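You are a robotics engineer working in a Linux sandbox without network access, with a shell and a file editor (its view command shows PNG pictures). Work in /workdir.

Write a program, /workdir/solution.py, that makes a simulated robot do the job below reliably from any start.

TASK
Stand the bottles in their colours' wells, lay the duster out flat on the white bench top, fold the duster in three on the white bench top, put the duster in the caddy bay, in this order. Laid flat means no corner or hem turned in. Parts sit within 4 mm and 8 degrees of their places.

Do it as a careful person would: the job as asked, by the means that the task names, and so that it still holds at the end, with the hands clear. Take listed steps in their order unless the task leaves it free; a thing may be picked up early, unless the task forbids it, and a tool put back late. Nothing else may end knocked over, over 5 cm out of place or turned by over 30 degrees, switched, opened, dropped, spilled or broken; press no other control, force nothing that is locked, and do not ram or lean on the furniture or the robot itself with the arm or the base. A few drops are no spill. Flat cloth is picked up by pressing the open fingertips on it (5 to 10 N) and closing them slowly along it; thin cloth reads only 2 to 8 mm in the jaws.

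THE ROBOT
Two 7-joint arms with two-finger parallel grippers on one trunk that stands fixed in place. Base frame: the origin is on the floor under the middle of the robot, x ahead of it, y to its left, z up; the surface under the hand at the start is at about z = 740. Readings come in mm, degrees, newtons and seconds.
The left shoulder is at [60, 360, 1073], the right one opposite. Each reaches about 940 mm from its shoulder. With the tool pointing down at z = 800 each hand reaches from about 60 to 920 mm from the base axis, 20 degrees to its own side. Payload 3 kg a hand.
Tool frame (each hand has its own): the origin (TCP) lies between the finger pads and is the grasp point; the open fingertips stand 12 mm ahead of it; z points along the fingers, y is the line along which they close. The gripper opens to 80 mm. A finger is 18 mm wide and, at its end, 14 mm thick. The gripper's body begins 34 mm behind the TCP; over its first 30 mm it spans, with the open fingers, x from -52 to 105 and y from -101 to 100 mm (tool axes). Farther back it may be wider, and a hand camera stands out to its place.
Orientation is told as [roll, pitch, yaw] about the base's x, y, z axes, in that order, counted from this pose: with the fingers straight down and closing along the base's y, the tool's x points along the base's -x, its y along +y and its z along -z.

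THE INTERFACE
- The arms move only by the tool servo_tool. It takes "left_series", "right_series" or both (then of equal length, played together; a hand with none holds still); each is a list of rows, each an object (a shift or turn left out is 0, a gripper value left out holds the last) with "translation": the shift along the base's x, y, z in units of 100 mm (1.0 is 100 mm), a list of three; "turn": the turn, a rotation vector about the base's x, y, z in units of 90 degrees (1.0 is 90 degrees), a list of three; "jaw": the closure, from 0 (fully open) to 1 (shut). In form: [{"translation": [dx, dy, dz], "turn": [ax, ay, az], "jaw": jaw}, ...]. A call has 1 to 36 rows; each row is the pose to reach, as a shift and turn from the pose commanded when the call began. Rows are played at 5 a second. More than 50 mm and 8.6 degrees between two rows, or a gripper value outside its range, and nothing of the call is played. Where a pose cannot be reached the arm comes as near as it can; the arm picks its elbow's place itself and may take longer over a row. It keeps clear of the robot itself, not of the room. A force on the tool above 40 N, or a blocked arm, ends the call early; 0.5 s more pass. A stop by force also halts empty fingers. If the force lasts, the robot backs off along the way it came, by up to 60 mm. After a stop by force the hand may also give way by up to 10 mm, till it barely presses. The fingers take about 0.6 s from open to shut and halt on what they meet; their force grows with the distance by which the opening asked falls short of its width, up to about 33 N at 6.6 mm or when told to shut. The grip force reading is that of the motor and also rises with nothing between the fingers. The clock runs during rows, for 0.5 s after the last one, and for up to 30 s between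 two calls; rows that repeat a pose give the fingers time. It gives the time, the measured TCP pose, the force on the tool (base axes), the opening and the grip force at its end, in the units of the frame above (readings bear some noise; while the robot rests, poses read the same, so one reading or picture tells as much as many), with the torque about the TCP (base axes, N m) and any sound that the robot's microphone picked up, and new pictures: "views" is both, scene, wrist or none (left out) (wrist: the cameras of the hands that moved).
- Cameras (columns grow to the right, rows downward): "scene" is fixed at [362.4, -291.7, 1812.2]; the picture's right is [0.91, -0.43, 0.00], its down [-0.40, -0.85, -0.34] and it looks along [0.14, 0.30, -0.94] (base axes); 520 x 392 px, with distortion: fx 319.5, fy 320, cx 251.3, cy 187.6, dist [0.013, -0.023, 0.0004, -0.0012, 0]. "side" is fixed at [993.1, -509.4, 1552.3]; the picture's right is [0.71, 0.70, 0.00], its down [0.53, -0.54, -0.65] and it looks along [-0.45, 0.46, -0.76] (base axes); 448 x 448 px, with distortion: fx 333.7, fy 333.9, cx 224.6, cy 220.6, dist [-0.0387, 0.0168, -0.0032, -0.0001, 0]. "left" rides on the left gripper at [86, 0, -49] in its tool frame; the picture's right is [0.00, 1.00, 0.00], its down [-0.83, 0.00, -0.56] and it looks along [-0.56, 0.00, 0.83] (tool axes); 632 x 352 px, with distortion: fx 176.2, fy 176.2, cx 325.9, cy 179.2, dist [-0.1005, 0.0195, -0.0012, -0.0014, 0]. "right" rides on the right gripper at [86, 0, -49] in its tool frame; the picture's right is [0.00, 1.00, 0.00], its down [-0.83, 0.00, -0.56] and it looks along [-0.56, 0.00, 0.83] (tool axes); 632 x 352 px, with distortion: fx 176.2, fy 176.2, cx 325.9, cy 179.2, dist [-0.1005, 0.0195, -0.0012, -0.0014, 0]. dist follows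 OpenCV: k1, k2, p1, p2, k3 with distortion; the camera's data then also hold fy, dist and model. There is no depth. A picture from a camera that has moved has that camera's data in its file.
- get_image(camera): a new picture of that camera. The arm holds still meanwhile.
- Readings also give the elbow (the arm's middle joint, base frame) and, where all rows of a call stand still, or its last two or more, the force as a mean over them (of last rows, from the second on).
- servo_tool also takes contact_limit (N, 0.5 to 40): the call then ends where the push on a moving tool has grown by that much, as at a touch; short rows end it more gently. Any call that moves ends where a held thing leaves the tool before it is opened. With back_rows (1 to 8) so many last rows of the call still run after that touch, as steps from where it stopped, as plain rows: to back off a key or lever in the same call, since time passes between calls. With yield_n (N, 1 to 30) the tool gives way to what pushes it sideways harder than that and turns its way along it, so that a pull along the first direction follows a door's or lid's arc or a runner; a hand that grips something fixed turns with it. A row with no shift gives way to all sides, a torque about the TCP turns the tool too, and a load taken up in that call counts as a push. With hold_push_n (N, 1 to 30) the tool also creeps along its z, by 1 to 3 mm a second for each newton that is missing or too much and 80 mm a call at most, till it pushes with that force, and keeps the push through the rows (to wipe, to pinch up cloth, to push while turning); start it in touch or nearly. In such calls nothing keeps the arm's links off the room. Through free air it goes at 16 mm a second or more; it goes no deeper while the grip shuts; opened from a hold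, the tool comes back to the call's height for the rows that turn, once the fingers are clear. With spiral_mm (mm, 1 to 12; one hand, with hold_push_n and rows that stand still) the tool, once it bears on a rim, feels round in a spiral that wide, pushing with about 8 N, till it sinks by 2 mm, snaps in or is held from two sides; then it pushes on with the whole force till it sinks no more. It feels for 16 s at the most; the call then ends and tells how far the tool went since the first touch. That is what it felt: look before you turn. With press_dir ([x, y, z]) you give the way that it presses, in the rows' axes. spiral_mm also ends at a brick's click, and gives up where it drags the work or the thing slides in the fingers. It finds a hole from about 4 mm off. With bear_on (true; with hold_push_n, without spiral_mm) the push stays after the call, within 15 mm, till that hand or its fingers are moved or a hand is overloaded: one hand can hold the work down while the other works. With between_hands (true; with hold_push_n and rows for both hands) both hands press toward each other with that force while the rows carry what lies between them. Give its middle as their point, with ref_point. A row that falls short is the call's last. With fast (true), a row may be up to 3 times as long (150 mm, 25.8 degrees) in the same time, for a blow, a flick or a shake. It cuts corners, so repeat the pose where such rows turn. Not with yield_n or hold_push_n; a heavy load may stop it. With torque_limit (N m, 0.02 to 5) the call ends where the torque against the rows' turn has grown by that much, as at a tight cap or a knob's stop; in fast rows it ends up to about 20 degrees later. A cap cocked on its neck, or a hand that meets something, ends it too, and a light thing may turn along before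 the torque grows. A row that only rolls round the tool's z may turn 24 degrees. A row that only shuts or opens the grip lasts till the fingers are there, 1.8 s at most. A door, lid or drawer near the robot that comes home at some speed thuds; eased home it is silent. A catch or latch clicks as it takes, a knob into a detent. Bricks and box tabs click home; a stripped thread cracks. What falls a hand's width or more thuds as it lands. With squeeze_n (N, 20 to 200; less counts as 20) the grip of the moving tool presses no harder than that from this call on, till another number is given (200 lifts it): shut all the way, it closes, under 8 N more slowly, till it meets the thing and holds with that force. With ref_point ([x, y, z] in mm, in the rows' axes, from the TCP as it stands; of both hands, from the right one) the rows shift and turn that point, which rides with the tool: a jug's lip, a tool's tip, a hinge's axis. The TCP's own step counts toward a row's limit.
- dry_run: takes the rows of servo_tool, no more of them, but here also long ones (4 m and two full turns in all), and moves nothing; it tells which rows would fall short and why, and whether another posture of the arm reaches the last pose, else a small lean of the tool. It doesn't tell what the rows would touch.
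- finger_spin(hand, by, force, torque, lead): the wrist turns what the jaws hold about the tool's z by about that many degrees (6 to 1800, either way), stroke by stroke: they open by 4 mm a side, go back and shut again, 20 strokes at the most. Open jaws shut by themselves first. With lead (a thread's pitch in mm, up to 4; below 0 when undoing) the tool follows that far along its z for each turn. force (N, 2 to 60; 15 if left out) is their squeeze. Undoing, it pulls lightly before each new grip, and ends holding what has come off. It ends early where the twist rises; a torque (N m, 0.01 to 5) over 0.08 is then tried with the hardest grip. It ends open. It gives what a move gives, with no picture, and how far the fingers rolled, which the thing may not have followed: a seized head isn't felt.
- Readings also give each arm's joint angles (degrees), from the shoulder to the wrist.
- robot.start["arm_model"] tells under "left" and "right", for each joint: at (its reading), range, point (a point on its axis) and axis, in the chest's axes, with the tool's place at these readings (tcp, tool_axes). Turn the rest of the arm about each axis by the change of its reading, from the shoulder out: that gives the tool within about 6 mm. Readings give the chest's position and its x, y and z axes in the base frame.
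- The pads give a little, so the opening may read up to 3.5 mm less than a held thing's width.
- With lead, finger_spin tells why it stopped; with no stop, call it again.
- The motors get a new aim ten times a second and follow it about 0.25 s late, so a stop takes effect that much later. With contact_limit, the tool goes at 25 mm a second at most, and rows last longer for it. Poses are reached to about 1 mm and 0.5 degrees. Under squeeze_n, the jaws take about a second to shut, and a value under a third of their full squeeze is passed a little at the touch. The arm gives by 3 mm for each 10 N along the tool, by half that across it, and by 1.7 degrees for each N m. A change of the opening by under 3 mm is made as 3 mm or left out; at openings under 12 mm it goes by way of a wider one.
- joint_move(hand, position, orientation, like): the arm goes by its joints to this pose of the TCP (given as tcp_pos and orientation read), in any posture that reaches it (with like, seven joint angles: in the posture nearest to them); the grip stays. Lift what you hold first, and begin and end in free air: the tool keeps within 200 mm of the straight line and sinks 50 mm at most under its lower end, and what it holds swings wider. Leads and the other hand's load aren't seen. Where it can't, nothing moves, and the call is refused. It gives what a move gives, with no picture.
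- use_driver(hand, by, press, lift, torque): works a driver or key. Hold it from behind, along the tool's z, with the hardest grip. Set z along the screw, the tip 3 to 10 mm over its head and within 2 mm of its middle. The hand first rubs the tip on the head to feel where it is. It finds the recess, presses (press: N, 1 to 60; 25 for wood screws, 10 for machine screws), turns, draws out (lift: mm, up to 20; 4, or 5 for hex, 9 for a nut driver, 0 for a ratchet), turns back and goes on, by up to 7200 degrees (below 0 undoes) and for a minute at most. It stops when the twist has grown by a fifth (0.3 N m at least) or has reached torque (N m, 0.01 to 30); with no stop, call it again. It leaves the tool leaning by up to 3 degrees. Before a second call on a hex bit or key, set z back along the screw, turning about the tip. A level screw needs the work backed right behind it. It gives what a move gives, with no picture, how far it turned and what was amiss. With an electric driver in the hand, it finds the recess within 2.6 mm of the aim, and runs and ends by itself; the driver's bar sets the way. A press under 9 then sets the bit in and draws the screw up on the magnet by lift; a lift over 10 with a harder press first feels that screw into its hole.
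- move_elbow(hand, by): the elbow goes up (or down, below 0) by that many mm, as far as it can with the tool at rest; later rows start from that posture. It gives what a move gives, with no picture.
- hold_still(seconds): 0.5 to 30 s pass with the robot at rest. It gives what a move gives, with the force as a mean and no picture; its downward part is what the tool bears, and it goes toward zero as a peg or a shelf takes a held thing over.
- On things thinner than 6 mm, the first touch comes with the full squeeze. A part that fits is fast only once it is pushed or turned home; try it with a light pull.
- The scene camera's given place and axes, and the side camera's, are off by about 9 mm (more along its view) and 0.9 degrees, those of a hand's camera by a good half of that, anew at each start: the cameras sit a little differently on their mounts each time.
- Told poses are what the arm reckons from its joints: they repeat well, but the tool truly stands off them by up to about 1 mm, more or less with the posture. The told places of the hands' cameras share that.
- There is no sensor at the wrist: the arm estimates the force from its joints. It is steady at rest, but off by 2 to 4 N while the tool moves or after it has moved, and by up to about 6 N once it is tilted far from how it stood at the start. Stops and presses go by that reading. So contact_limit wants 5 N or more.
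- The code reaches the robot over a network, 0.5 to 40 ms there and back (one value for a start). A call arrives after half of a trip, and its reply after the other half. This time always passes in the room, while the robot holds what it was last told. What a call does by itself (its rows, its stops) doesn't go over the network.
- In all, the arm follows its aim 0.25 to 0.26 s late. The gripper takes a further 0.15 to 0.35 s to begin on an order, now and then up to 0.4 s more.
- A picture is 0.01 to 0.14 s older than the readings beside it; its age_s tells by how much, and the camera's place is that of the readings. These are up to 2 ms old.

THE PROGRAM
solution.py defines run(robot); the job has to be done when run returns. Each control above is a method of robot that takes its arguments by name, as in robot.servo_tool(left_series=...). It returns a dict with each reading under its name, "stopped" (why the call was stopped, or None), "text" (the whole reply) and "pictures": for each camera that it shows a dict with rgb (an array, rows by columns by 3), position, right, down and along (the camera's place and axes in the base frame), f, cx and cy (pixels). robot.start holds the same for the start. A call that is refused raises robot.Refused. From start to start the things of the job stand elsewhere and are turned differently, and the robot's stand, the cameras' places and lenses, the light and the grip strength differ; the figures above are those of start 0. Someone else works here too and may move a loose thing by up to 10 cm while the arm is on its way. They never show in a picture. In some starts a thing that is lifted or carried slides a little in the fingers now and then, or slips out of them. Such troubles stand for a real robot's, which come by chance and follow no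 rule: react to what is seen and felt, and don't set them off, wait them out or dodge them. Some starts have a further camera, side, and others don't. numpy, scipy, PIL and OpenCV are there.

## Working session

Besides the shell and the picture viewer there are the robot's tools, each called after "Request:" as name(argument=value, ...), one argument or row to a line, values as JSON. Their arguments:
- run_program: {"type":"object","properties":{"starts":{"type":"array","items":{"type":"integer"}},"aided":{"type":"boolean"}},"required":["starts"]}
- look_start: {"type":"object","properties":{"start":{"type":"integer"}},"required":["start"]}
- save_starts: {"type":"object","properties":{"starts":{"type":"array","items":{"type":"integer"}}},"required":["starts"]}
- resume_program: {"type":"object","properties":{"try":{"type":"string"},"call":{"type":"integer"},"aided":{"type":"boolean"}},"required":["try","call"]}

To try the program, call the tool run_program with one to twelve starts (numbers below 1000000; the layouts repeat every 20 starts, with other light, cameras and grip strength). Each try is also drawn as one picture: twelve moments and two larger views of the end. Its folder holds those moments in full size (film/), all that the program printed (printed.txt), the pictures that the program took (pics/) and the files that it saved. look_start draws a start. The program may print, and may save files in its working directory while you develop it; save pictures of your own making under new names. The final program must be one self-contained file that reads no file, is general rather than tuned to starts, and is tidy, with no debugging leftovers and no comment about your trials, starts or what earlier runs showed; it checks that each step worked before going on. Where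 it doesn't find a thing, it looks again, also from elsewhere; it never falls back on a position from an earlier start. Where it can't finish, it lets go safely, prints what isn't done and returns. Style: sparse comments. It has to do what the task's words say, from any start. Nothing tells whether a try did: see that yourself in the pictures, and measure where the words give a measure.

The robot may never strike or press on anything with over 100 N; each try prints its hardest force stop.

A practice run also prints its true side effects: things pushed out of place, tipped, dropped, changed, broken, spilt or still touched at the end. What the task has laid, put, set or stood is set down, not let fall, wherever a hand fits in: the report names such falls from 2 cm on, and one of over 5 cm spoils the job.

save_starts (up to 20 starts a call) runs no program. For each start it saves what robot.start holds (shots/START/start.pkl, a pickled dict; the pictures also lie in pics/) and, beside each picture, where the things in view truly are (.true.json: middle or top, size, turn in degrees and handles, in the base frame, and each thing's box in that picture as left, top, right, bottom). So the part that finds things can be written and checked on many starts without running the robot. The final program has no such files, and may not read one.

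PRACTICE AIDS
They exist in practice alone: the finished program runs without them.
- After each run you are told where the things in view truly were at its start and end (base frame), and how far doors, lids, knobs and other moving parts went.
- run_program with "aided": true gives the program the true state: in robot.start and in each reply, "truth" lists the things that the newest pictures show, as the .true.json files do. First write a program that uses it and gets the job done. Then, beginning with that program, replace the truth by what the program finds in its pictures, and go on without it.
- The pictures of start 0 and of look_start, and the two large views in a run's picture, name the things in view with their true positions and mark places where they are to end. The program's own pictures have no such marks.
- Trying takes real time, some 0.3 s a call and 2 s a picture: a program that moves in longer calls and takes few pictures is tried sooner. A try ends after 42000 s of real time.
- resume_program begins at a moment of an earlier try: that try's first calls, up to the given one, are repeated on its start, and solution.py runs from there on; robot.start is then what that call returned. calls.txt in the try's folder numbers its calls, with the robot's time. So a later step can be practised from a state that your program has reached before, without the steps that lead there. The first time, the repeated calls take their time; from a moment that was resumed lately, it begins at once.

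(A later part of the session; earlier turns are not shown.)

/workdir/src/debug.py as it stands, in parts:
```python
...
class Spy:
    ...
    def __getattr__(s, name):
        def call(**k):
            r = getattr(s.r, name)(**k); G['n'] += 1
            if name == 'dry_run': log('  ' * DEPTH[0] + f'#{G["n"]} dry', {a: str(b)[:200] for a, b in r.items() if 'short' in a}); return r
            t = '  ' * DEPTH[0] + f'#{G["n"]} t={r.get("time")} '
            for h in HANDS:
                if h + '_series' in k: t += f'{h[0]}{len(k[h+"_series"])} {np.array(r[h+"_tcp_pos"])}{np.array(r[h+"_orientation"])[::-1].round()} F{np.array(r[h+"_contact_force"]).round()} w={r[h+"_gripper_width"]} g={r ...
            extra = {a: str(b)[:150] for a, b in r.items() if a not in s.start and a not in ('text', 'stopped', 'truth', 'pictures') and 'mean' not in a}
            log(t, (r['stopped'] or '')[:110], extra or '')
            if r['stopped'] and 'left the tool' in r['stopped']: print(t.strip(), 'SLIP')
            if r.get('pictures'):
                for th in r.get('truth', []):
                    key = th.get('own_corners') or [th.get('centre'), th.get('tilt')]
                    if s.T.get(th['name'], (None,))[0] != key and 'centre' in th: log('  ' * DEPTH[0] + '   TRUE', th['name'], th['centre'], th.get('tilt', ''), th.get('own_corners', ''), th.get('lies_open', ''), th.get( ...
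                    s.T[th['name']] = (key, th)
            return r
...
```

Request:
run_program(
  starts=[30,31,32,33,34,35],
  aided=true,
)

```text
start 30: the program ran to its end; ended at 176 s after 83 calls; force stops 0; side effects: none; picture: runs/020_start30/film.png
truly, at the start (base frame, mm): glass cleaner bottle middle [549.0, 233.0, 818.0], turned -3.0 degrees; bath cleaner bottle middle [698.0, -36.0, 818.0], turned 138.0 degrees; wood polish bottle middle [590.0, 145.0, 818.0], turned -68.0 degrees; air freshener bottle middle [676.0, 134.0, 818.0], turned -109.0 degrees; duster middle [468.0, 105.0, 755.0], its own corners [[498.0, 113.0, 742.0], [571.0, 31.0, 742.0], [429.0, -8.0, 742.0], [361.0, 152.0, 747.0]], 46% lying open; white bench top top [695.0, -150.0, 740.0], turned -90.0 degrees; caddy bay top [525.0, -413.0, 744.0], turned -90.0 degrees; caddy middle [525.0, -450.0, 767.0], turned -90.0 degrees
truly, at the end (base frame, mm): glass cleaner bottle middle [641.0, -525.0, 822.0], turned -4.0 degrees; bath cleaner bottle middle [563.0, -523.0, 822.0], turned 137.0 degrees; wood polish bottle middle [486.0, -523.0, 822.0], turned -68.0 degrees; air freshener bottle middle [409.0, -523.0, 822.0], turned -108.0 degrees; duster middle [468.0, 105.0, 755.0], its own corners [[498.0, 113.0, 742.0], [571.0, 31.0, 742.0], [429.0, -8.0, 742.0], [361.0, 152.0, 747.0]], 46% lying open; white bench top top [695.0, -150.0, 740.0], turned -90.0 degrees; caddy bay top [525.0, -413.0, 744.0], turned -90.0 degrees; caddy middle [525.0, -450.0, 767.0], turned -90.0 degrees; address label middle [485.0, 825.0, 815.0], turned -90.0 degrees
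seated [True, True, True, True] calls 83 real 225

start 31: the program ran to its end; ended at 191 s after 95 calls; force stops 0; side effects: none; picture: runs/020_start31/film.png
truly, at the start (base frame, mm): glass cleaner bottle middle [327.0, 363.0, 818.0], turned -76.0 degrees; bath cleaner bottle middle [502.0, 230.0, 818.0], turned 71.0 degrees; wood polish bottle middle [530.0, 332.0, 818.0], turned -161.0 degrees; air freshener bottle middle [447.0, 352.0, 818.0], turned -42.0 degrees; duster middle [334.0, 175.0, 754.0], its own corners [[361.0, 176.0, 742.0], [434.0, 99.0, 742.0], [267.0, 57.0, 742.0], [236.0, 226.0, 749.0]], 48% lying open; white bench top top [595.0, 0.0, 740.0], turned -90.0 degrees; caddy bay top [425.0, -263.0, 744.0], turned -90.0 degrees; caddy leaflet middle [757.0, -30.0, 873.0], turned -102.0 degrees; caddy middle [425.0, -300.0, 767.0], turned -90.0 degrees
truly, at the end (base frame, mm): glass cleaner bottle middle [542.0, -373.0, 822.0], turned -75.0 degrees; bath cleaner bottle middle [464.0, -374.0, 822.0], turned 72.0 degrees; wood polish bottle middle [386.0, -374.0, 822.0], turned -162.0 degrees; air freshener bottle middle [309.0, -374.0, 822.0], turned -41.0 degrees; duster middle [334.0, 175.0, 754.0], its own corners [[361.0, 176.0, 742.0], [434.0, 99.0, 742.0], [267.0, 57.0, 742.0], [236.0, 226.0, 749.0]], 48% lying open; white bench top top [595.0, 0.0, 740.0], turned -90.0 degrees; caddy bay top [425.0, -263.0, 744.0], turned -90.0 degrees; caddy middle [425.0, -300.0, 767.0], turned -90.0 degrees
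seated [True, True, True, True] calls 95 real 239

start 32: the program ran to its end; ended at 162 s after 70 calls; force stops 0; side effects: none; picture: runs/020_start32/film.png
truly, at the start (base frame, mm): glass cleaner bottle middle [539.0, 233.0, 818.0], turned 73.0 degrees; bath cleaner bottle middle [606.0, 44.0, 818.0], turned 46.0 degrees; wood polish bottle middle [375.0, 305.0, 818.0], turned 122.0 degrees; air freshener bottle middle [736.0, 241.0, 818.0], turned -145.0 degrees; duster middle [506.0, -7.0, 756.0], its own corners [[508.0, 12.0, 742.0], [612.0, -66.0, 745.0], [427.0, -116.0, 742.0], [422.0, 40.0, 751.0]], 44% lying open; white bench top top [695.0, -150.0, 740.0], turned -90.0 degrees; caddy bay top [525.0, -413.0, 744.0], turned -90.0 degrees; caddy middle [525.0, -450.0, 767.0], turned -90.0 degrees
truly, at the end (base frame, mm): glass cleaner bottle middle [641.0, -524.0, 822.0], turned 73.0 degrees; bath cleaner bottle middle [562.0, -523.0, 822.0], turned 46.0 degrees; wood polish bottle middle [486.0, -523.0, 822.0], turned 121.0 degrees; air freshener bottle middle [409.0, -523.0, 822.0], turned -145.0 degrees; duster middle [506.0, -7.0, 756.0], its own corners [[508.0, 12.0, 742.0], [612.0, -66.0, 745.0], [427.0, -116.0, 742.0], [422.0, 40.0, 751.0]], 44% lying open; white bench top top [695.0, -150.0, 740.0], turned -90.0 degrees; caddy bay top [525.0, -413.0, 744.0], turned -90.0 degrees; caddy middle [525.0, -450.0, 767.0], turned -90.0 degrees; address label middle [485.0, 825.0, 815.0], turned -90.0 degrees
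seated [True, True, True, True] calls 70 real 215

start 33: the program ran to its end; ended at 212 s after 106 calls; force stops 0; side effects: none; picture: runs/020_start33/film.png
truly, at the start (base frame, mm): glass cleaner bottle middle [394.0, 397.0, 818.0], turned 15.0 degrees; bath cleaner bottle middle [486.0, 406.0, 818.0], turned 85.0 degrees; wood polish bottle middle [738.0, 207.0, 818.0], turned -18.0 degrees; air freshener bottle middle [596.0, 270.0, 818.0], turned -74.0 degrees; duster middle [362.0, 47.0, 755.0], its own corners [[392.0, 46.0, 743.0], [452.0, -39.0, 744.0], [336.0, -47.0, 742.0], [262.0, 98.0, 751.0]], 44% lying open; white bench top top [595.0, -100.0, 740.0], turned -90.0 degrees; caddy bay top [425.0, -363.0, 744.0], turned -90.0 degrees; caddy leaflet middle [738.0, -208.0, 873.0], turned -82.0 degrees; caddy middle [425.0, -400.0, 767.0], turned -90.0 degrees
truly, at the end (base frame, mm): glass cleaner bottle middle [542.0, -474.0, 822.0], turned 14.0 degrees; bath cleaner bottle middle [463.0, -473.0, 822.0], turned 84.0 degrees; wood polish bottle middle [386.0, -474.0, 822.0], turned -18.0 degrees; air freshener bottle middle [308.0, -473.0, 822.0], turned -74.0 degrees; duster middle [362.0, 47.0, 755.0], its own corners [[392.0, 46.0, 743.0], [452.0, -39.0, 744.0], [336.0, -47.0, 742.0], [262.0, 98.0, 751.0]], 44% lying open; white bench top top [595.0, -100.0, 740.0], turned -90.0 degrees; caddy bay top [425.0, -363.0, 744.0], turned -90.0 degrees; caddy middle [425.0, -400.0, 767.0], turned -90.0 degrees
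seated [True, True, True, True] calls 106 real 268

start 34: the program ran to its end; ended at 216 s after 105 calls; force stops 0; side effects: none; picture: runs/020_start34/film.png
truly, at the start (base frame, mm): glass cleaner bottle middle [567.0, 468.0, 818.0], turned 15.0 degrees; bath cleaner bottle middle [678.0, 294.0, 818.0], turned 91.0 degrees; wood polish bottle middle [825.0, 349.0, 818.0], turned 26.0 degrees; air freshener bottle middle [443.0, 403.0, 818.0], turned 13.0 degrees; duster middle [450.0, 167.0, 757.0], its own corners [[473.0, 179.0, 743.0], [548.0, 95.0, 742.0], [421.0, 68.0, 745.0], [361.0, 220.0, 748.0]], 41% lying open; white bench top top [695.0, 0.0, 740.0], turned -90.0 degrees; caddy bay top [525.0, -263.0, 744.0], turned -90.0 degrees; caddy middle [525.0, -300.0, 767.0], turned -90.0 degrees; caddy leaflet middle [899.0, 49.0, 873.0], turned -104.0 degrees
truly, at the end (base frame, mm): glass cleaner bottle middle [640.0, -374.0, 822.0], turned 14.0 degrees; bath cleaner bottle middle [562.0, -373.0, 822.0], turned 92.0 degrees; wood polish bottle middle [486.0, -373.0, 822.0], turned 26.0 degrees; air freshener bottle middle [409.0, -374.0, 822.0], turned 14.0 degrees; duster middle [450.0, 167.0, 757.0], its own corners [[473.0, 179.0, 743.0], [548.0, 95.0, 742.0], [421.0, 68.0, 745.0], [361.0, 220.0, 748.0]], 41% lying open; white bench top top [695.0, 0.0, 740.0], turned -90.0 degrees; caddy bay top [525.0, -262.0, 744.0], turned -90.0 degrees; caddy middle [525.0, -300.0, 767.0], turned -90.0 degrees
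seated [True, True, True, True] calls 105 real 274

start 35: the program ran to its end; ended at 244 s after 121 calls; force stops 1, the hardest at 40 N; side effects: none; picture: runs/020_start35/film.png
truly, at the start (base frame, mm): glass cleaner bottle middle [630.0, 417.0, 818.0], turned -8.0 degrees; bath cleaner bottle middle [709.0, 202.0, 818.0], turned 172.0 degrees; wood polish bottle middle [492.0, 295.0, 818.0], turned -65.0 degrees; air freshener bottle middle [401.0, 354.0, 818.0], turned -165.0 degrees; duster middle [420.0, 162.0, 755.0], its own corners [[451.0, 169.0, 742.0], [526.0, 97.0, 742.0], [404.0, 49.0, 743.0], [309.0, 189.0, 748.0]], 46% lying open; white bench top top [645.0, -50.0, 740.0], turned -90.0 degrees; caddy bay top [475.0, -313.0, 744.0], turned -90.0 degrees; caddy middle [475.0, -350.0, 767.0], turned -90.0 degrees; caddy leaflet middle [837.0, -136.0, 873.0], turned -100.0 degrees
truly, at the end (base frame, mm): glass cleaner bottle middle [591.0, -425.0, 822.0], turned -8.0 degrees; bath cleaner bottle middle [513.0, -424.0, 822.0], turned 171.0 degrees; wood polish bottle middle [436.0, -423.0, 822.0], turned -65.0 degrees; air freshener bottle middle [358.0, -424.0, 822.0], turned -165.0 degrees; duster middle [420.0, 162.0, 755.0], its own corners [[451.0, 169.0, 742.0], [526.0, 97.0, 742.0], [404.0, 49.0, 743.0], [309.0, 189.0, 748.0]], 46% lying open; white bench top top [645.0, -50.0, 740.0], turned -90.0 degrees; caddy bay top [475.0, -313.0, 744.0], turned -90.0 degrees; caddy middle [475.0, -350.0, 767.0], turned -90.0 degrees
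#27 t=61.8 r10 [ 436.9 -338.   944.9][0. 0. 0.] F[-0.  0. -0.] w=0.0 g=30.4 SLIP
!! Retry  in shift:760 call 27
seated [True, True, True, True] calls 121 real 303
```

```bash
cd /workdir; sed -n 14,135p runs/020_start35/log.txt | grep -v 'fitted\[\[V2' | cut -c1-230 | head -100
```

```text
#6 t=12.9 r13 [ 472.3 -384.   909.5][75. 10.  0.] F[ 1.  0. -0.] w=80.0 g=0.0   {"right joints allow a turn about the tool's z of": '[180.0, -140.0]'}
#7 t=17.9 r22 [ 472.1 -464.5  910.2][-75.  10.   0.] F[ 0.  1. -0.] w=80.0 g=0.0   {"right joints allow a turn about the tool's z of": '[70.0, -250.0]'}
#8 t=21.0 r13 [ 522.3 -423.7  909.9][ 0. 25.  0.] F[ 1. -0. -0.] w=80.0 g=0.0   {"right joints allow a turn about the tool's z of": '[130.0, -210.0]'}
fit_mount[[V6r,V7r,V8r],[[236.3 258.7] [412.  260.1]],[ 0.9  1.4  4.2 -0.  -0.1 -0.3],{red:[ 512. -424.],yellow:[ 432. -424.],green:[ 356. -424.],blue:[ 588. -424.]}] -> [[ 0.9  0.7  4.5 -0.4 -0.  -0.2],{red:[ 514. -424.],yellow:[
find_leaflet[[V,V,V,V,V,V,V,V],264.00,<<run_path>.Caddy object at 0x7fc61914d4] -> [[ 697.7 -330.9] [ 887.7 -364.4] [ 960.7   49.2] [ 770.6   82.7]]
  fitted[[V,V,V,V,V,V,V,V],[20,20,0,0,0],[2,1]] -> <red [707.2 200.2 875. ] ax[0. 0.] q=0.87>
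  fitted[[V,V,V,V,V,V,V,V],[20,20,0,0,0],[2,1]] -> <red [334.4 157.8 875. ] ax[0. 0.] q=0.13>
  fitted[[V,V,V,V,V,V,V,V],[20,20,0,0,0],[2,1]] -> <red [393.1 150.3 875. ] ax[0. 0.] q=0.11>
find_bottle[[V,V,V,V,V,V,V,V],red] -> <red [707.2 200.2 875. ] ax[0. 0.] q=0.87>
  fitted[[V,V,V,V,V,V,V,V],[20,20,0,0,0],[2,1]] -> <yellow [490.2 294.9 875. ] ax[0. 0.] q=0.81>
  fitted[[V,V,V,V,V,V,V,V],[20,20,0,0,0],[2,1]] -> <yellow [ 431.5 -395.1  875. ] ax[0. 0.] q=0.22>
  fitted[[V,V,V,V,V,V,V,V],[20,20,0,0,0],[2,1]] -> <yellow [ 436.1 -451.1  875. ] ax[0. 0.] q=0.10>
find_bottle[[V,V,V,V,V,V,V,V],yellow] -> <yellow [490.2 294.9 875. ] ax[0. 0.] q=0.81>
  fitted[[V,V,V,V,V,V,V,V],[20,20,0,0,0],[2,1]] -> <green [398.9 354.  875. ] ax[0. 0.] q=0.77>
  fitted[[V,V,V,V,V,V,V,V],[20,20,0,0,0],[2,1]] -> <green [ 362.  -418.8  875. ] ax[0. 0.] q=0.07>
  fitted[[V,V,V,V,V,V,V,V],[20,20,0,0,0],[2,1]] -> <green [832.1 560.8 875. ] ax[0. 0.] q=0.03>
find_bottle[[V,V,V,V,V,V,V,V],green] -> <green [398.9 354.  875. ] ax[0. 0.] q=0.77>
  fitted[[V,V,V,V,V,V,V,V],[20,20,0,0,0],[2,1]] -> <blue [628.6 417.3 875. ] ax[0. 0.] q=0.87>
  fitted[[V,V,V,V,V,V,V,V],[20,20,0,0,0],[2,1]] -> <blue [ 569.6 -383.2  875. ] ax[0. 0.] q=0.14>
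  fitted[[V,V,V,V,V,V,V,V],[20,20,0,0,0],[2,1]] -> <blue [ 561.1 -340.2  875. ] ax[0. 0.] q=0.25>
find_bottle[[V,V,V,V,V,V,V,V],blue] -> <blue [628.6 417.3 875. ] ax[0. 0.] q=0.87>
advance[<yellow [490.2 294.9 875. ] ax[0. 0.] q=0.81>]
  free_spot[[490.2 294.9],75,[left,right],yellow]
  free_spot -> [592.  92.]
  #9 t=28.7 r7 [ 400.  -440.1 1080. ][ 0. -0. -0.] F[ 2. -0. -0.] w=80.0 g=0.1   {"right joints allow a turn about the tool's z of": '[190.0, -250.0]'}
  #10 dry {}
  pick[left,<yellow [490.2 294.9 875. ] ax[0. 0.] q=0.81>,0,0]
    #11 t=31.3 l8 [490.2 294.8 926.1][-0.  0. -0.] F[1. 0. 0.] w=64.0 g=0.0   {"left joints allow a turn about the tool's z of": '[210.0, -110.0]'}
    fitted[[V11l],[3,3,0,0,0],[1]] -> <red [708.3 198.9 875. ] ax[0. 0.] q=0.91>
    fitted[[V11l],[3,3,0,0,0],[1]] -> <yellow [490.6 294.1 875. ] ax[0. 0.] q=0.85>
    fitted[[V11l],[3,3,0,0,0],[1]] -> <green [400.  354.2 875. ] ax[0. 0.] q=0.83>
    fitted[[V11l],[3,3,0,0,0],[1]] -> <blue [630.  416.1 875. ] ax[0. 0.] q=0.94>
    fitted[[V11l],[20,20,0,0,0]] -> <yellow [490.6 294.1 875. ] ax[0. 0.] q=0.85>
    #12 t=32.1 l1 [490.3 294.  912. ][0. 0. 0.] F[-1.  0. -0.] w=64.0 g=0.1   {"left joints allow a turn about the tool's z of": '[210.0, -110.0]'}
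    #13 t=34.4 l9 [491.1 293.9 875.7][-0. -0.  0.] F[ 0. -3.  0.] w=64.0 g=0.0   {"left joints allow a turn about the tool's z of": '[220.0, -110.0]'}
    fitted[[V13l],[20,20,0,0,0]] -> <yellow [492. 294. 875.] ax[0. 0.] q=0.83>
    #14 t=35.8 l1 [491.2 293.9 875.7][-0. -0.  0.] F[ 0. -3.  2.] w=26.5 g=41.2   {"left joints allow a turn about the tool's z of": '[220.0, -110.0]'}
  pick -> True
  carry[left,yellow,[592.  92.],0]
    route[left,[491.2 293.9],[592.  92.],arr(240, 375)]
    route -> [[491.2 293.9] [580.  180. ] [592.   92. ]]
    #15 t=38.6 l11 [591.8  92.  887.5][-0. -0. -0.] F[ 1.  1. -2.] w=26.5 g=40.9   {"left joints allow a turn about the tool's z of": '[270.0, -90.0]'}
       TRUE wood polish bottle [593.0, 92.0, 829.0] 0   
  in_hand[left,yellow]
    fitted[[V15l],[3,3,8,3,3]] -> <yellow [590.6  91.9 888.6] ax[-0.5  0.4] q=0.87>
  in_hand -> <yellow [590.6  91.9 888.6] ax[-0.5  0.4] q=0.87>
  set_down[left,<yellow [590.6  91.9 888.6] ax[-0.5  0.4] q=0.87>,[592.  92. 740.]]
    #16 t=39.4 l1 [593.1  92.6 879.5][-0.  0.  0.] F[-1. -2. -4.] w=26.5 g=41.3   {"left joints allow a turn about the tool's z of": '[270.0, -130.0]'}
    #17 t=41.0 l8 [592.9  92.1 875.9][-0.  0.  0.] F[-1. -1. -2.] w=26.5 g=40.9  stopped in row 6 (left hand): the force on the tool changed by as much as was asked; the commanded pose now li {"left joints allow a turn about the t
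    #18 t=42.1 l1 [592.9  92.1 876. ][-0.  0.  0.] F[-1. -1.  0.] w=54.5 g=0.0   {"left joints allow a turn about the tool's z of": '[270.0, -130.0]'}
    #19 t=43.3 l3 [593.9  91.9 935.2][0. 0. 0.] F[-1.  0. -1.] w=54.5 g=0.0   {"left joints allow a turn about the tool's z of": '[270.0, -90.0]'}
advance[<yellow [592.  92. 875.] ax[0. 0.] q=0.00>]
  #20 t=47.2 l13 [ 400.1  479.4 1079.7][ 0.  0. -0.] F[-0. -1.  3.] w=54.5 g=0.1   {"left joints allow a turn about the tool's z of": '[240.0, -190.0]'}
  #21 dry {}
  pick[right,<yellow [592.  92. 875.] ax[0. 0.] q=0.00>,0,0]
    #22 t=51.5 r17 [591.7  92.2 925.2][ 0. -0.  0.] F[-0.  0.  1.] w=64.0 g=0.0   {"right joints allow a turn about the tool's z of": '[80.0, -280.0]'}
       TRUE wood polish bottle [593.0, 93.0, 818.0] 0   
    find_bottle[[V22r],green,<<run_path>.Grid object at 0x7fc6197ddf9] -> None
    #23 t=52.3 r1 [593.3  92.1 913.4][ 0. -0.  0.] F[1. 0. 0.] w=64.0 g=0.1   {"right joints allow a turn about the tool's z of": '[80.0, -280.0]'}
    #24 t=54.6 r9 [594.1  92.  874.6][ 0. -0.  0.] F[-0.  1.  0.] w=64.0 g=0.0   {"right joints allow a turn about the tool's z of": '[100.0, -280.0]'}
    #25 t=56.0 r1 [594.1  92.1 874.7][ 0. -0.  0.] F[-0.  1.  0.] w=26.5 g=41.0   {"right joints allow a turn about the tool's z of": '[100.0, -280.0]'}
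  pick -> True
  insert[yellow]
    free_spot[[ 437.3 -182.7],50,[right],yellow]
    free_spot -> [ 436. -184.]
    carry[right,yellow,[ 436. -184.],0]
      route[right,[594.1  92.1],[ 436. -184.],arr(240, 375)]
      route -> [[ 594.1   92.1] [ 500.   -60. ] [ 436.  -184. ]]
      #26 t=59.5 r14 [ 435.3 -184.   888.3][ 0. -0.  0.] F[0. 2. 4.] w=26.5 g=40.9   {"right joints allow a turn about the tool's z of": '[90.0, -230.0]'}
         TRUE wood polish bottle [446.0, -171.0, 821.0] 15   
    carry[right,yellow,[ 436.8 -338.8],0]
      route[right,[ 435.3 -184. ],[ 436.8 -338.8],arr(240, 375)]
      route[right,[ 435.3 -184. ],[ 436.8 -338.8],arr(240, 375)]
      route -> [[ 435.3 -184. ] [ 436.8 -338.8]]
      #27 t=61.8 r10 [ 436.9 -338.   944.9][0. 0. 0.] F[-0.  0. -0.] w=0.0 g=30.4  stopped in row 9 (right hand): the held thing left the tool; the commanded pose is now the measured one {"right joints allow a turn about the tool'
         TRUE wood polish bottle [462.0, -277.0, 823.0] 3   
!! Retry  in shift:760 call 27
let_go[]
  #28 t=63.1 r1 [ 436.9 -338.1  945. ][0. 0. 0.] F[ 0.  0. -0.] w=54.0 g=0.0   {"right joints allow a turn about the tool's z of": '[160.0, -250.0]'}
  #29 t=64.2 r3 [ 436.5 -338.2  989.3][0. 0. 0.] F[0. 0. 0.] w=54.0 g=0.0   {"right joints allow a turn about the tool's z of": '[160.0, -260.0]'}
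survey[]
  #30 t=66.1 l3 [ 399.9  480.4 1079.6][ 0.  0. -0.] F[-0. -1.  1.] w=54.5 g=0.0 r3 [ 436.9 -338.2 1080.7][0. 0. 0.] F[ 0.  1. -0.] w=54.0 g=0.1   {"left joints allow a turn about the tool's z of": '[240.0, -190.0]', "right joints 
  #31 t=67.6 l5 [ 399.8  399.3 1080.4][-0. 15.  0.] F[-0. -0. -1.] w=80.0 g=0.1 r5 [ 419.9 -400.3 1080. ][ 0. 15.  0.] F[ 1.  0. -0.] w=80.0 g=0.0   {"left joints allow a turn about the tool's z of": '[260.0, -190.0]', "right join
     TRUE wood polish bottle [458.0, -277.0, 822.0] 0   
  #32 t=70.0 l9 [ 470.2  170.4 1079.9][ 0. 20.  0.] F[ 0. -0.  0.] w=80.0 g=0.1 r9 [ 470.1 -130.1 1079.8][ 0. 20.  0.] F[ 1. -0.  1.] w=80.0 g=0.2   {"left joints allow a turn about the tool's z of": '[220.0, -100.0]', "right join
  #33 t=71.8 l6 [ 559.9  150.1 1080.4][ 0. -5. -0.] F[-0. -1.  1.] w=80.0 g=0.0 r6 [ 559.8 -149.9 1080.5][-0. -5. -0.] F[ 1. -0. -0.] w=80.0 g=0.1   {"left joints allow a turn about the tool's z of": '[230.0, -90.0]', "right joint
  #34 t=73.8 l7 [ 639.9  330.3 1079.6][-0. 25. -0.] F[ 1. -1. -1.] w=80.0 g=0.1 r7 [ 620.  -330.  1079.6][ 0. 25.  0.] F[ 2. -1. -1.] w=80.0 g=0.1   {"left joints allow a turn about the tool's z of": '[220.0, -120.0]', "right join
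  follow[[V31r,V32r,V33r,V34r]]
    fit_well[[V31r,V32r,V33r,V34r],red,[ 514. -424.]] -> [ 513.1 -423.6]
    fit_well[[V31r,V32r,V33r,V34r],yellow,[ 436.5 -423.8]] -> [ 435.9 -423.3]
    fit_well[[V31r,V32r,V33r,V34r],green,[ 359.1 -423.5]] -> [ 358.6 -423.7]
    fit_well[[V31r,V32r,V33r,V34r],blue,[ 591.4 -424.2]] -> [ 589.6 -424. ]
  follow -> True
  find_leaflet[[V31l,V31r,V32l,V32r,V33l,V33r,V34l,V34r],264.00,<<run_path>.Caddy object at 0x7fc61914d4] -> [[ 696.6 -336.8] [ 886.7 -370.3] [ 959.6   43.3] [ 769.5   76.8]]
    fitted[[V31l,V31r,V32l,V32r,V33l,V33r,V34l,V34r],[20,20,0,0,0],[2,1]] -> <red [708.6 200.9 875. ] ax[0. 0.] q=0.81>
    fitted[[V31l,V31r,V32l,V32r,V33l,V33r,V34l,V34r],[20,20,0,0,0],[2,1]] -> <red [335.  157.3 875. ] ax[0. 0.] q=0.14>
    fitted[[V31l,V31r,V32l,V32r,V33l,V33r,V34l,V34r],[20,20,0,0,0],[2,1]] -> <red [389.7 148.7 875. ] ax[0. 0.] q=0.11>
  find_bottle[[V31l,V31r,V32l,V32r,V33l,V33r,V34l,V34r],red] -> <red [708.6 200.9 875. ] ax[0. 0.] q=0.81>
    fitted[[V31l,V31r,V32l,V32r,V33l,V33r,V34l,V34r],[20,20,0,0,0],[2,1]] -> <yellow [ 455.1 -284.   875. ] ax[0. 0.] q=0.49>
    fitted[[V31l,V31r,V32l,V32r,V33l,V33r,V34l,V34r],[20,20,0,0,0],[2,1]] -> <yellow [ 436.3 -396.   875. ] ax[0. 0.] q=0.24>
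```

```bash
cd /workdir; sed -i "s/and 'mean' not in a}/and 'mean' not in a and 'allow' not in a}/" src/debug.py; cl() { sed -E 's/\{"(left|right) joints allow.*//; s/the force on the tool changed by as much as was asked.*/TOUCH/' "$@"; }; cl runs/020_start35/log.txt | grep -v fitted | grep -B9 -A4 -E 'stopped.*(40|limit|above|over)' | cut -c1-220 | head -40; for s in 30 31 32 33 34 35; do cl runs/020_start$s/log.txt | grep -E 'in_hand ->' | awk '{printf "%s ", $0} END {print ""}' | sed -E 's/ +in_hand -> <[a-z]+ \[[^]]*\]//g' | cut -c1-220; done; cl runs/020_start3[0-2]/log.txt | grep TOUCH | cut -c1-130
```

```text
      route[right,[ 460.8 -277. ],[ 435.7 -338.6],arr(240, 375)]
      route[right,[ 460.8 -277. ],[ 435.7 -338.6],arr(240, 375)]
      route -> [[ 460.8 -277. ] [ 435.7 -338.6]]
      #41 t=93.6 r9 [ 435.5 -338.4  944.9][0. 0. 0.] F[ 1.  1. -2.] w=28.0 g=40.9   
         TRUE wood polish bottle [433.0, -338.0, 891.0] 0   
    fit_well[[V41r],yellow,[ 435.5 -423.6]] -> [ 436.9 -424.1]
    in_hand[right,yellow]
    in_hand -> <yellow [ 432.7 -338.7  948.8] ax[-0.9  0.1] q=0.85>
    #42 t=95.4 r6 [ 440.  -424.4  932. ][-0.  1.  0.] F[ 1.  1. -1.] w=28.0 g=40.8   
    #43 t=100.1 r23 [ 440.1 -424.   876.2][0. 1. 0.] F[ 1. -0.  1.] w=28.0 g=40.5  stopped in row 21 (right hand): the force on the tool passed its limit at 40 N (the readings are from after th 
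    #44 t=101.2 r1 [ 440.1 -424.   876.3][0. 1. 0.] F[ 1. -1.  2.] w=54.0 g=0.0   
    #45 t=102.3 r3 [ 440.5 -423.1  934.9][0. 1. 0.] F[-0.  0.  0.] w=54.0 g=0.1   
    #46 t=103.4 r3 [ 440.3 -423.3  940.4][0. 1. 0.] F[-0. -0.  0.] w=54.0 g=0.0   
       TRUE wood polish bottle [436.0, -423.0, 822.0] 0   
 ax[-0.6  0.4] q=0.88> ax[-0.4 -0.4] q=0.85> ax[-0.1 -0.1] q=0.87> ax[ 0.2 -0.2] q=0.86> ax[-1.1 -0.7] q=0.84> ax[0.2 0.1] q=0.89> 
 ax[-0.7  0.4] q=0.88> ax[-1.1 -0.3] q=0.90> ax[ 0.2 -0.5] q=0.84> ax[-1.  -0.1] q=0.89> ax[-0.3 -0. ] q=0.93> ax[-0.7  0.2] q=0.86> ax[-0.8 -0.2] q=0.87> 
 ax[-0.6 -0.1] q=0.88> ax[-0.3  0.3] q=0.86> ax[0.2 0.2] q=0.84> ax[-0.8 -0.2] q=0.92> ax[0.4 0.3] q=0.90> 
 ax[-0.6 -0.1] q=0.91> ax[-0.1  0.1] q=0.91> ax[-0.6 -0.1] q=0.91> ax[-0.2  0.3] q=0.82> ax[-0.9  0.1] q=0.89> ax[-0.7  0.1] q=0.89> ax[-1.  -0.5] q=0.87> ax[-1.1 -0.1] q=0.87> 
 ax[-0.3 -0.3] q=0.91> ax[-0.  0.] q=0.91> ax[-0.9  0.1] q=0.89> ax[0.3 0.3] q=0.90> ax[-0.8 -0.3] q=0.90> ax[ 0.  -0.2] q=0.84> ax[-0.6 -0.1] q=0.87> ax[-0.4  0.4] q=0.87> 
 ax[-0.5  0.4] q=0.87> ax[-0.9  0.1] q=0.85> ax[-0.5  0.3] q=0.91> ax[-0.   0.3] q=0.91> ax[-0.4  0.1] q=0.89> ax[-0.4  0.3] q=0.88> ax[-0.4 -0.1] q=0.91> ax[0.2 0.1] q=0.83> 
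    #18 t=49.5 r23 [ 565.5 -522.7  879. ][0. 1. 0.] F[-0. -1.  1.] w=26.6 g=38.2  stopped in row 22 (right hand): TOUCH
    #30 t=75.6 r23 [ 488.5 -523.6  878.9][-0.  0.  0.] F[-1. -2. -2.] w=26.6 g=38.3  stopped in row 22 (right hand): TOUCH
    #42 t=93.3 l7 [393.2 251.9 875.1][-0.  0. -0.] F[ 0.  1. -3.] w=26.6 g=38.2  stopped in row 7 (left hand): TOUCH
    #55 t=123.8 r23 [ 642.6 -523.5  878.8][-0. -0. -0.] F[-1. -0. -1.] w=26.6 g=38.2  stopped in row 23 (right hand): TOUCH
    #79 t=170.9 r23 [ 410.1 -523.6  878.8][0. 0. 0.] F[-1. -2.  0.] w=26.6 g=38.1  stopped in row 23 (right hand): TOUCH
    #18 t=50.6 r22 [ 464.9 -374.1  878.9][0. 0. 0.] F[-1. -1. -3.] w=26.7 g=36.2  stopped in row 21 (right hand): TOUCH
    #30 t=70.6 l8 [500.1 184.1 875.5][ 0.  1. -0.] F[-2.  2. -2.] w=26.7 g=36.5  stopped in row 5 (left hand): TOUCH
    #42 t=97.2 r22 [ 542.2 -373.5  878.9][ 0.  0. -0.] F[-1. -0. -1.] w=26.7 g=35.6  stopped in row 21 (right hand): TOUCH
    #54 t=115.0 l7 [504.5 180.1 875.6][ 0.  1. -0.] F[ 1. -0. -1.] w=26.5 g=35.7  stopped in row 6 (left hand): TOUCH
    #67 t=142.7 r22 [ 309.4 -373.7  879.2][ 0.  8. -0.] F[-0.  1. -2.] w=26.5 g=36.0  stopped in row 21 (right hand): TOUCH
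    #79 t=159.5 l7 [505.6 180.1 875. ][-0.  0.  0.] F[-1. -0. -1.] w=26.7 g=36.0  stopped in row 5 (left hand): TOUCH
    #91 t=185.8 r22 [ 388.4 -373.7  879.1][0. 1. 0.] F[-0. -1.  0.] w=26.7 g=36.3  stopped in row 20 (right hand): TOUCH
    #18 t=50.5 r23 [ 562.8 -522.9  878.7][ 0.  1. -0.] F[-2.  0. -2.] w=26.4 g=39.4  stopped in row 22 (right hand): TOUCH
    #30 t=80.2 r23 [ 486.9 -523.8  879.3][0. 1. 0.] F[-1.  0. -4.] w=26.6 g=39.2  stopped in row 23 (right hand): TOUCH
    #42 t=108.6 r23 [ 640.1 -524.   878.4][-0.  0.  0.] F[-1.  0. -4.] w=26.6 g=39.2  stopped in row 23 (right hand): TOUCH
    #54 t=127.3 l6 [552.9 135.9 874.8][ 0.  1. -0.] F[ 0.  1. -1.] w=26.6 g=38.9  stopped in row 5 (left hand): TOUCH
    #66 t=156.4 r23 [ 409.  -523.7  879.9][ 0. -0.  1.] F[-2.  1. -3.] w=26.6 g=39.0  stopped in row 23 (right hand): TOUCH
```

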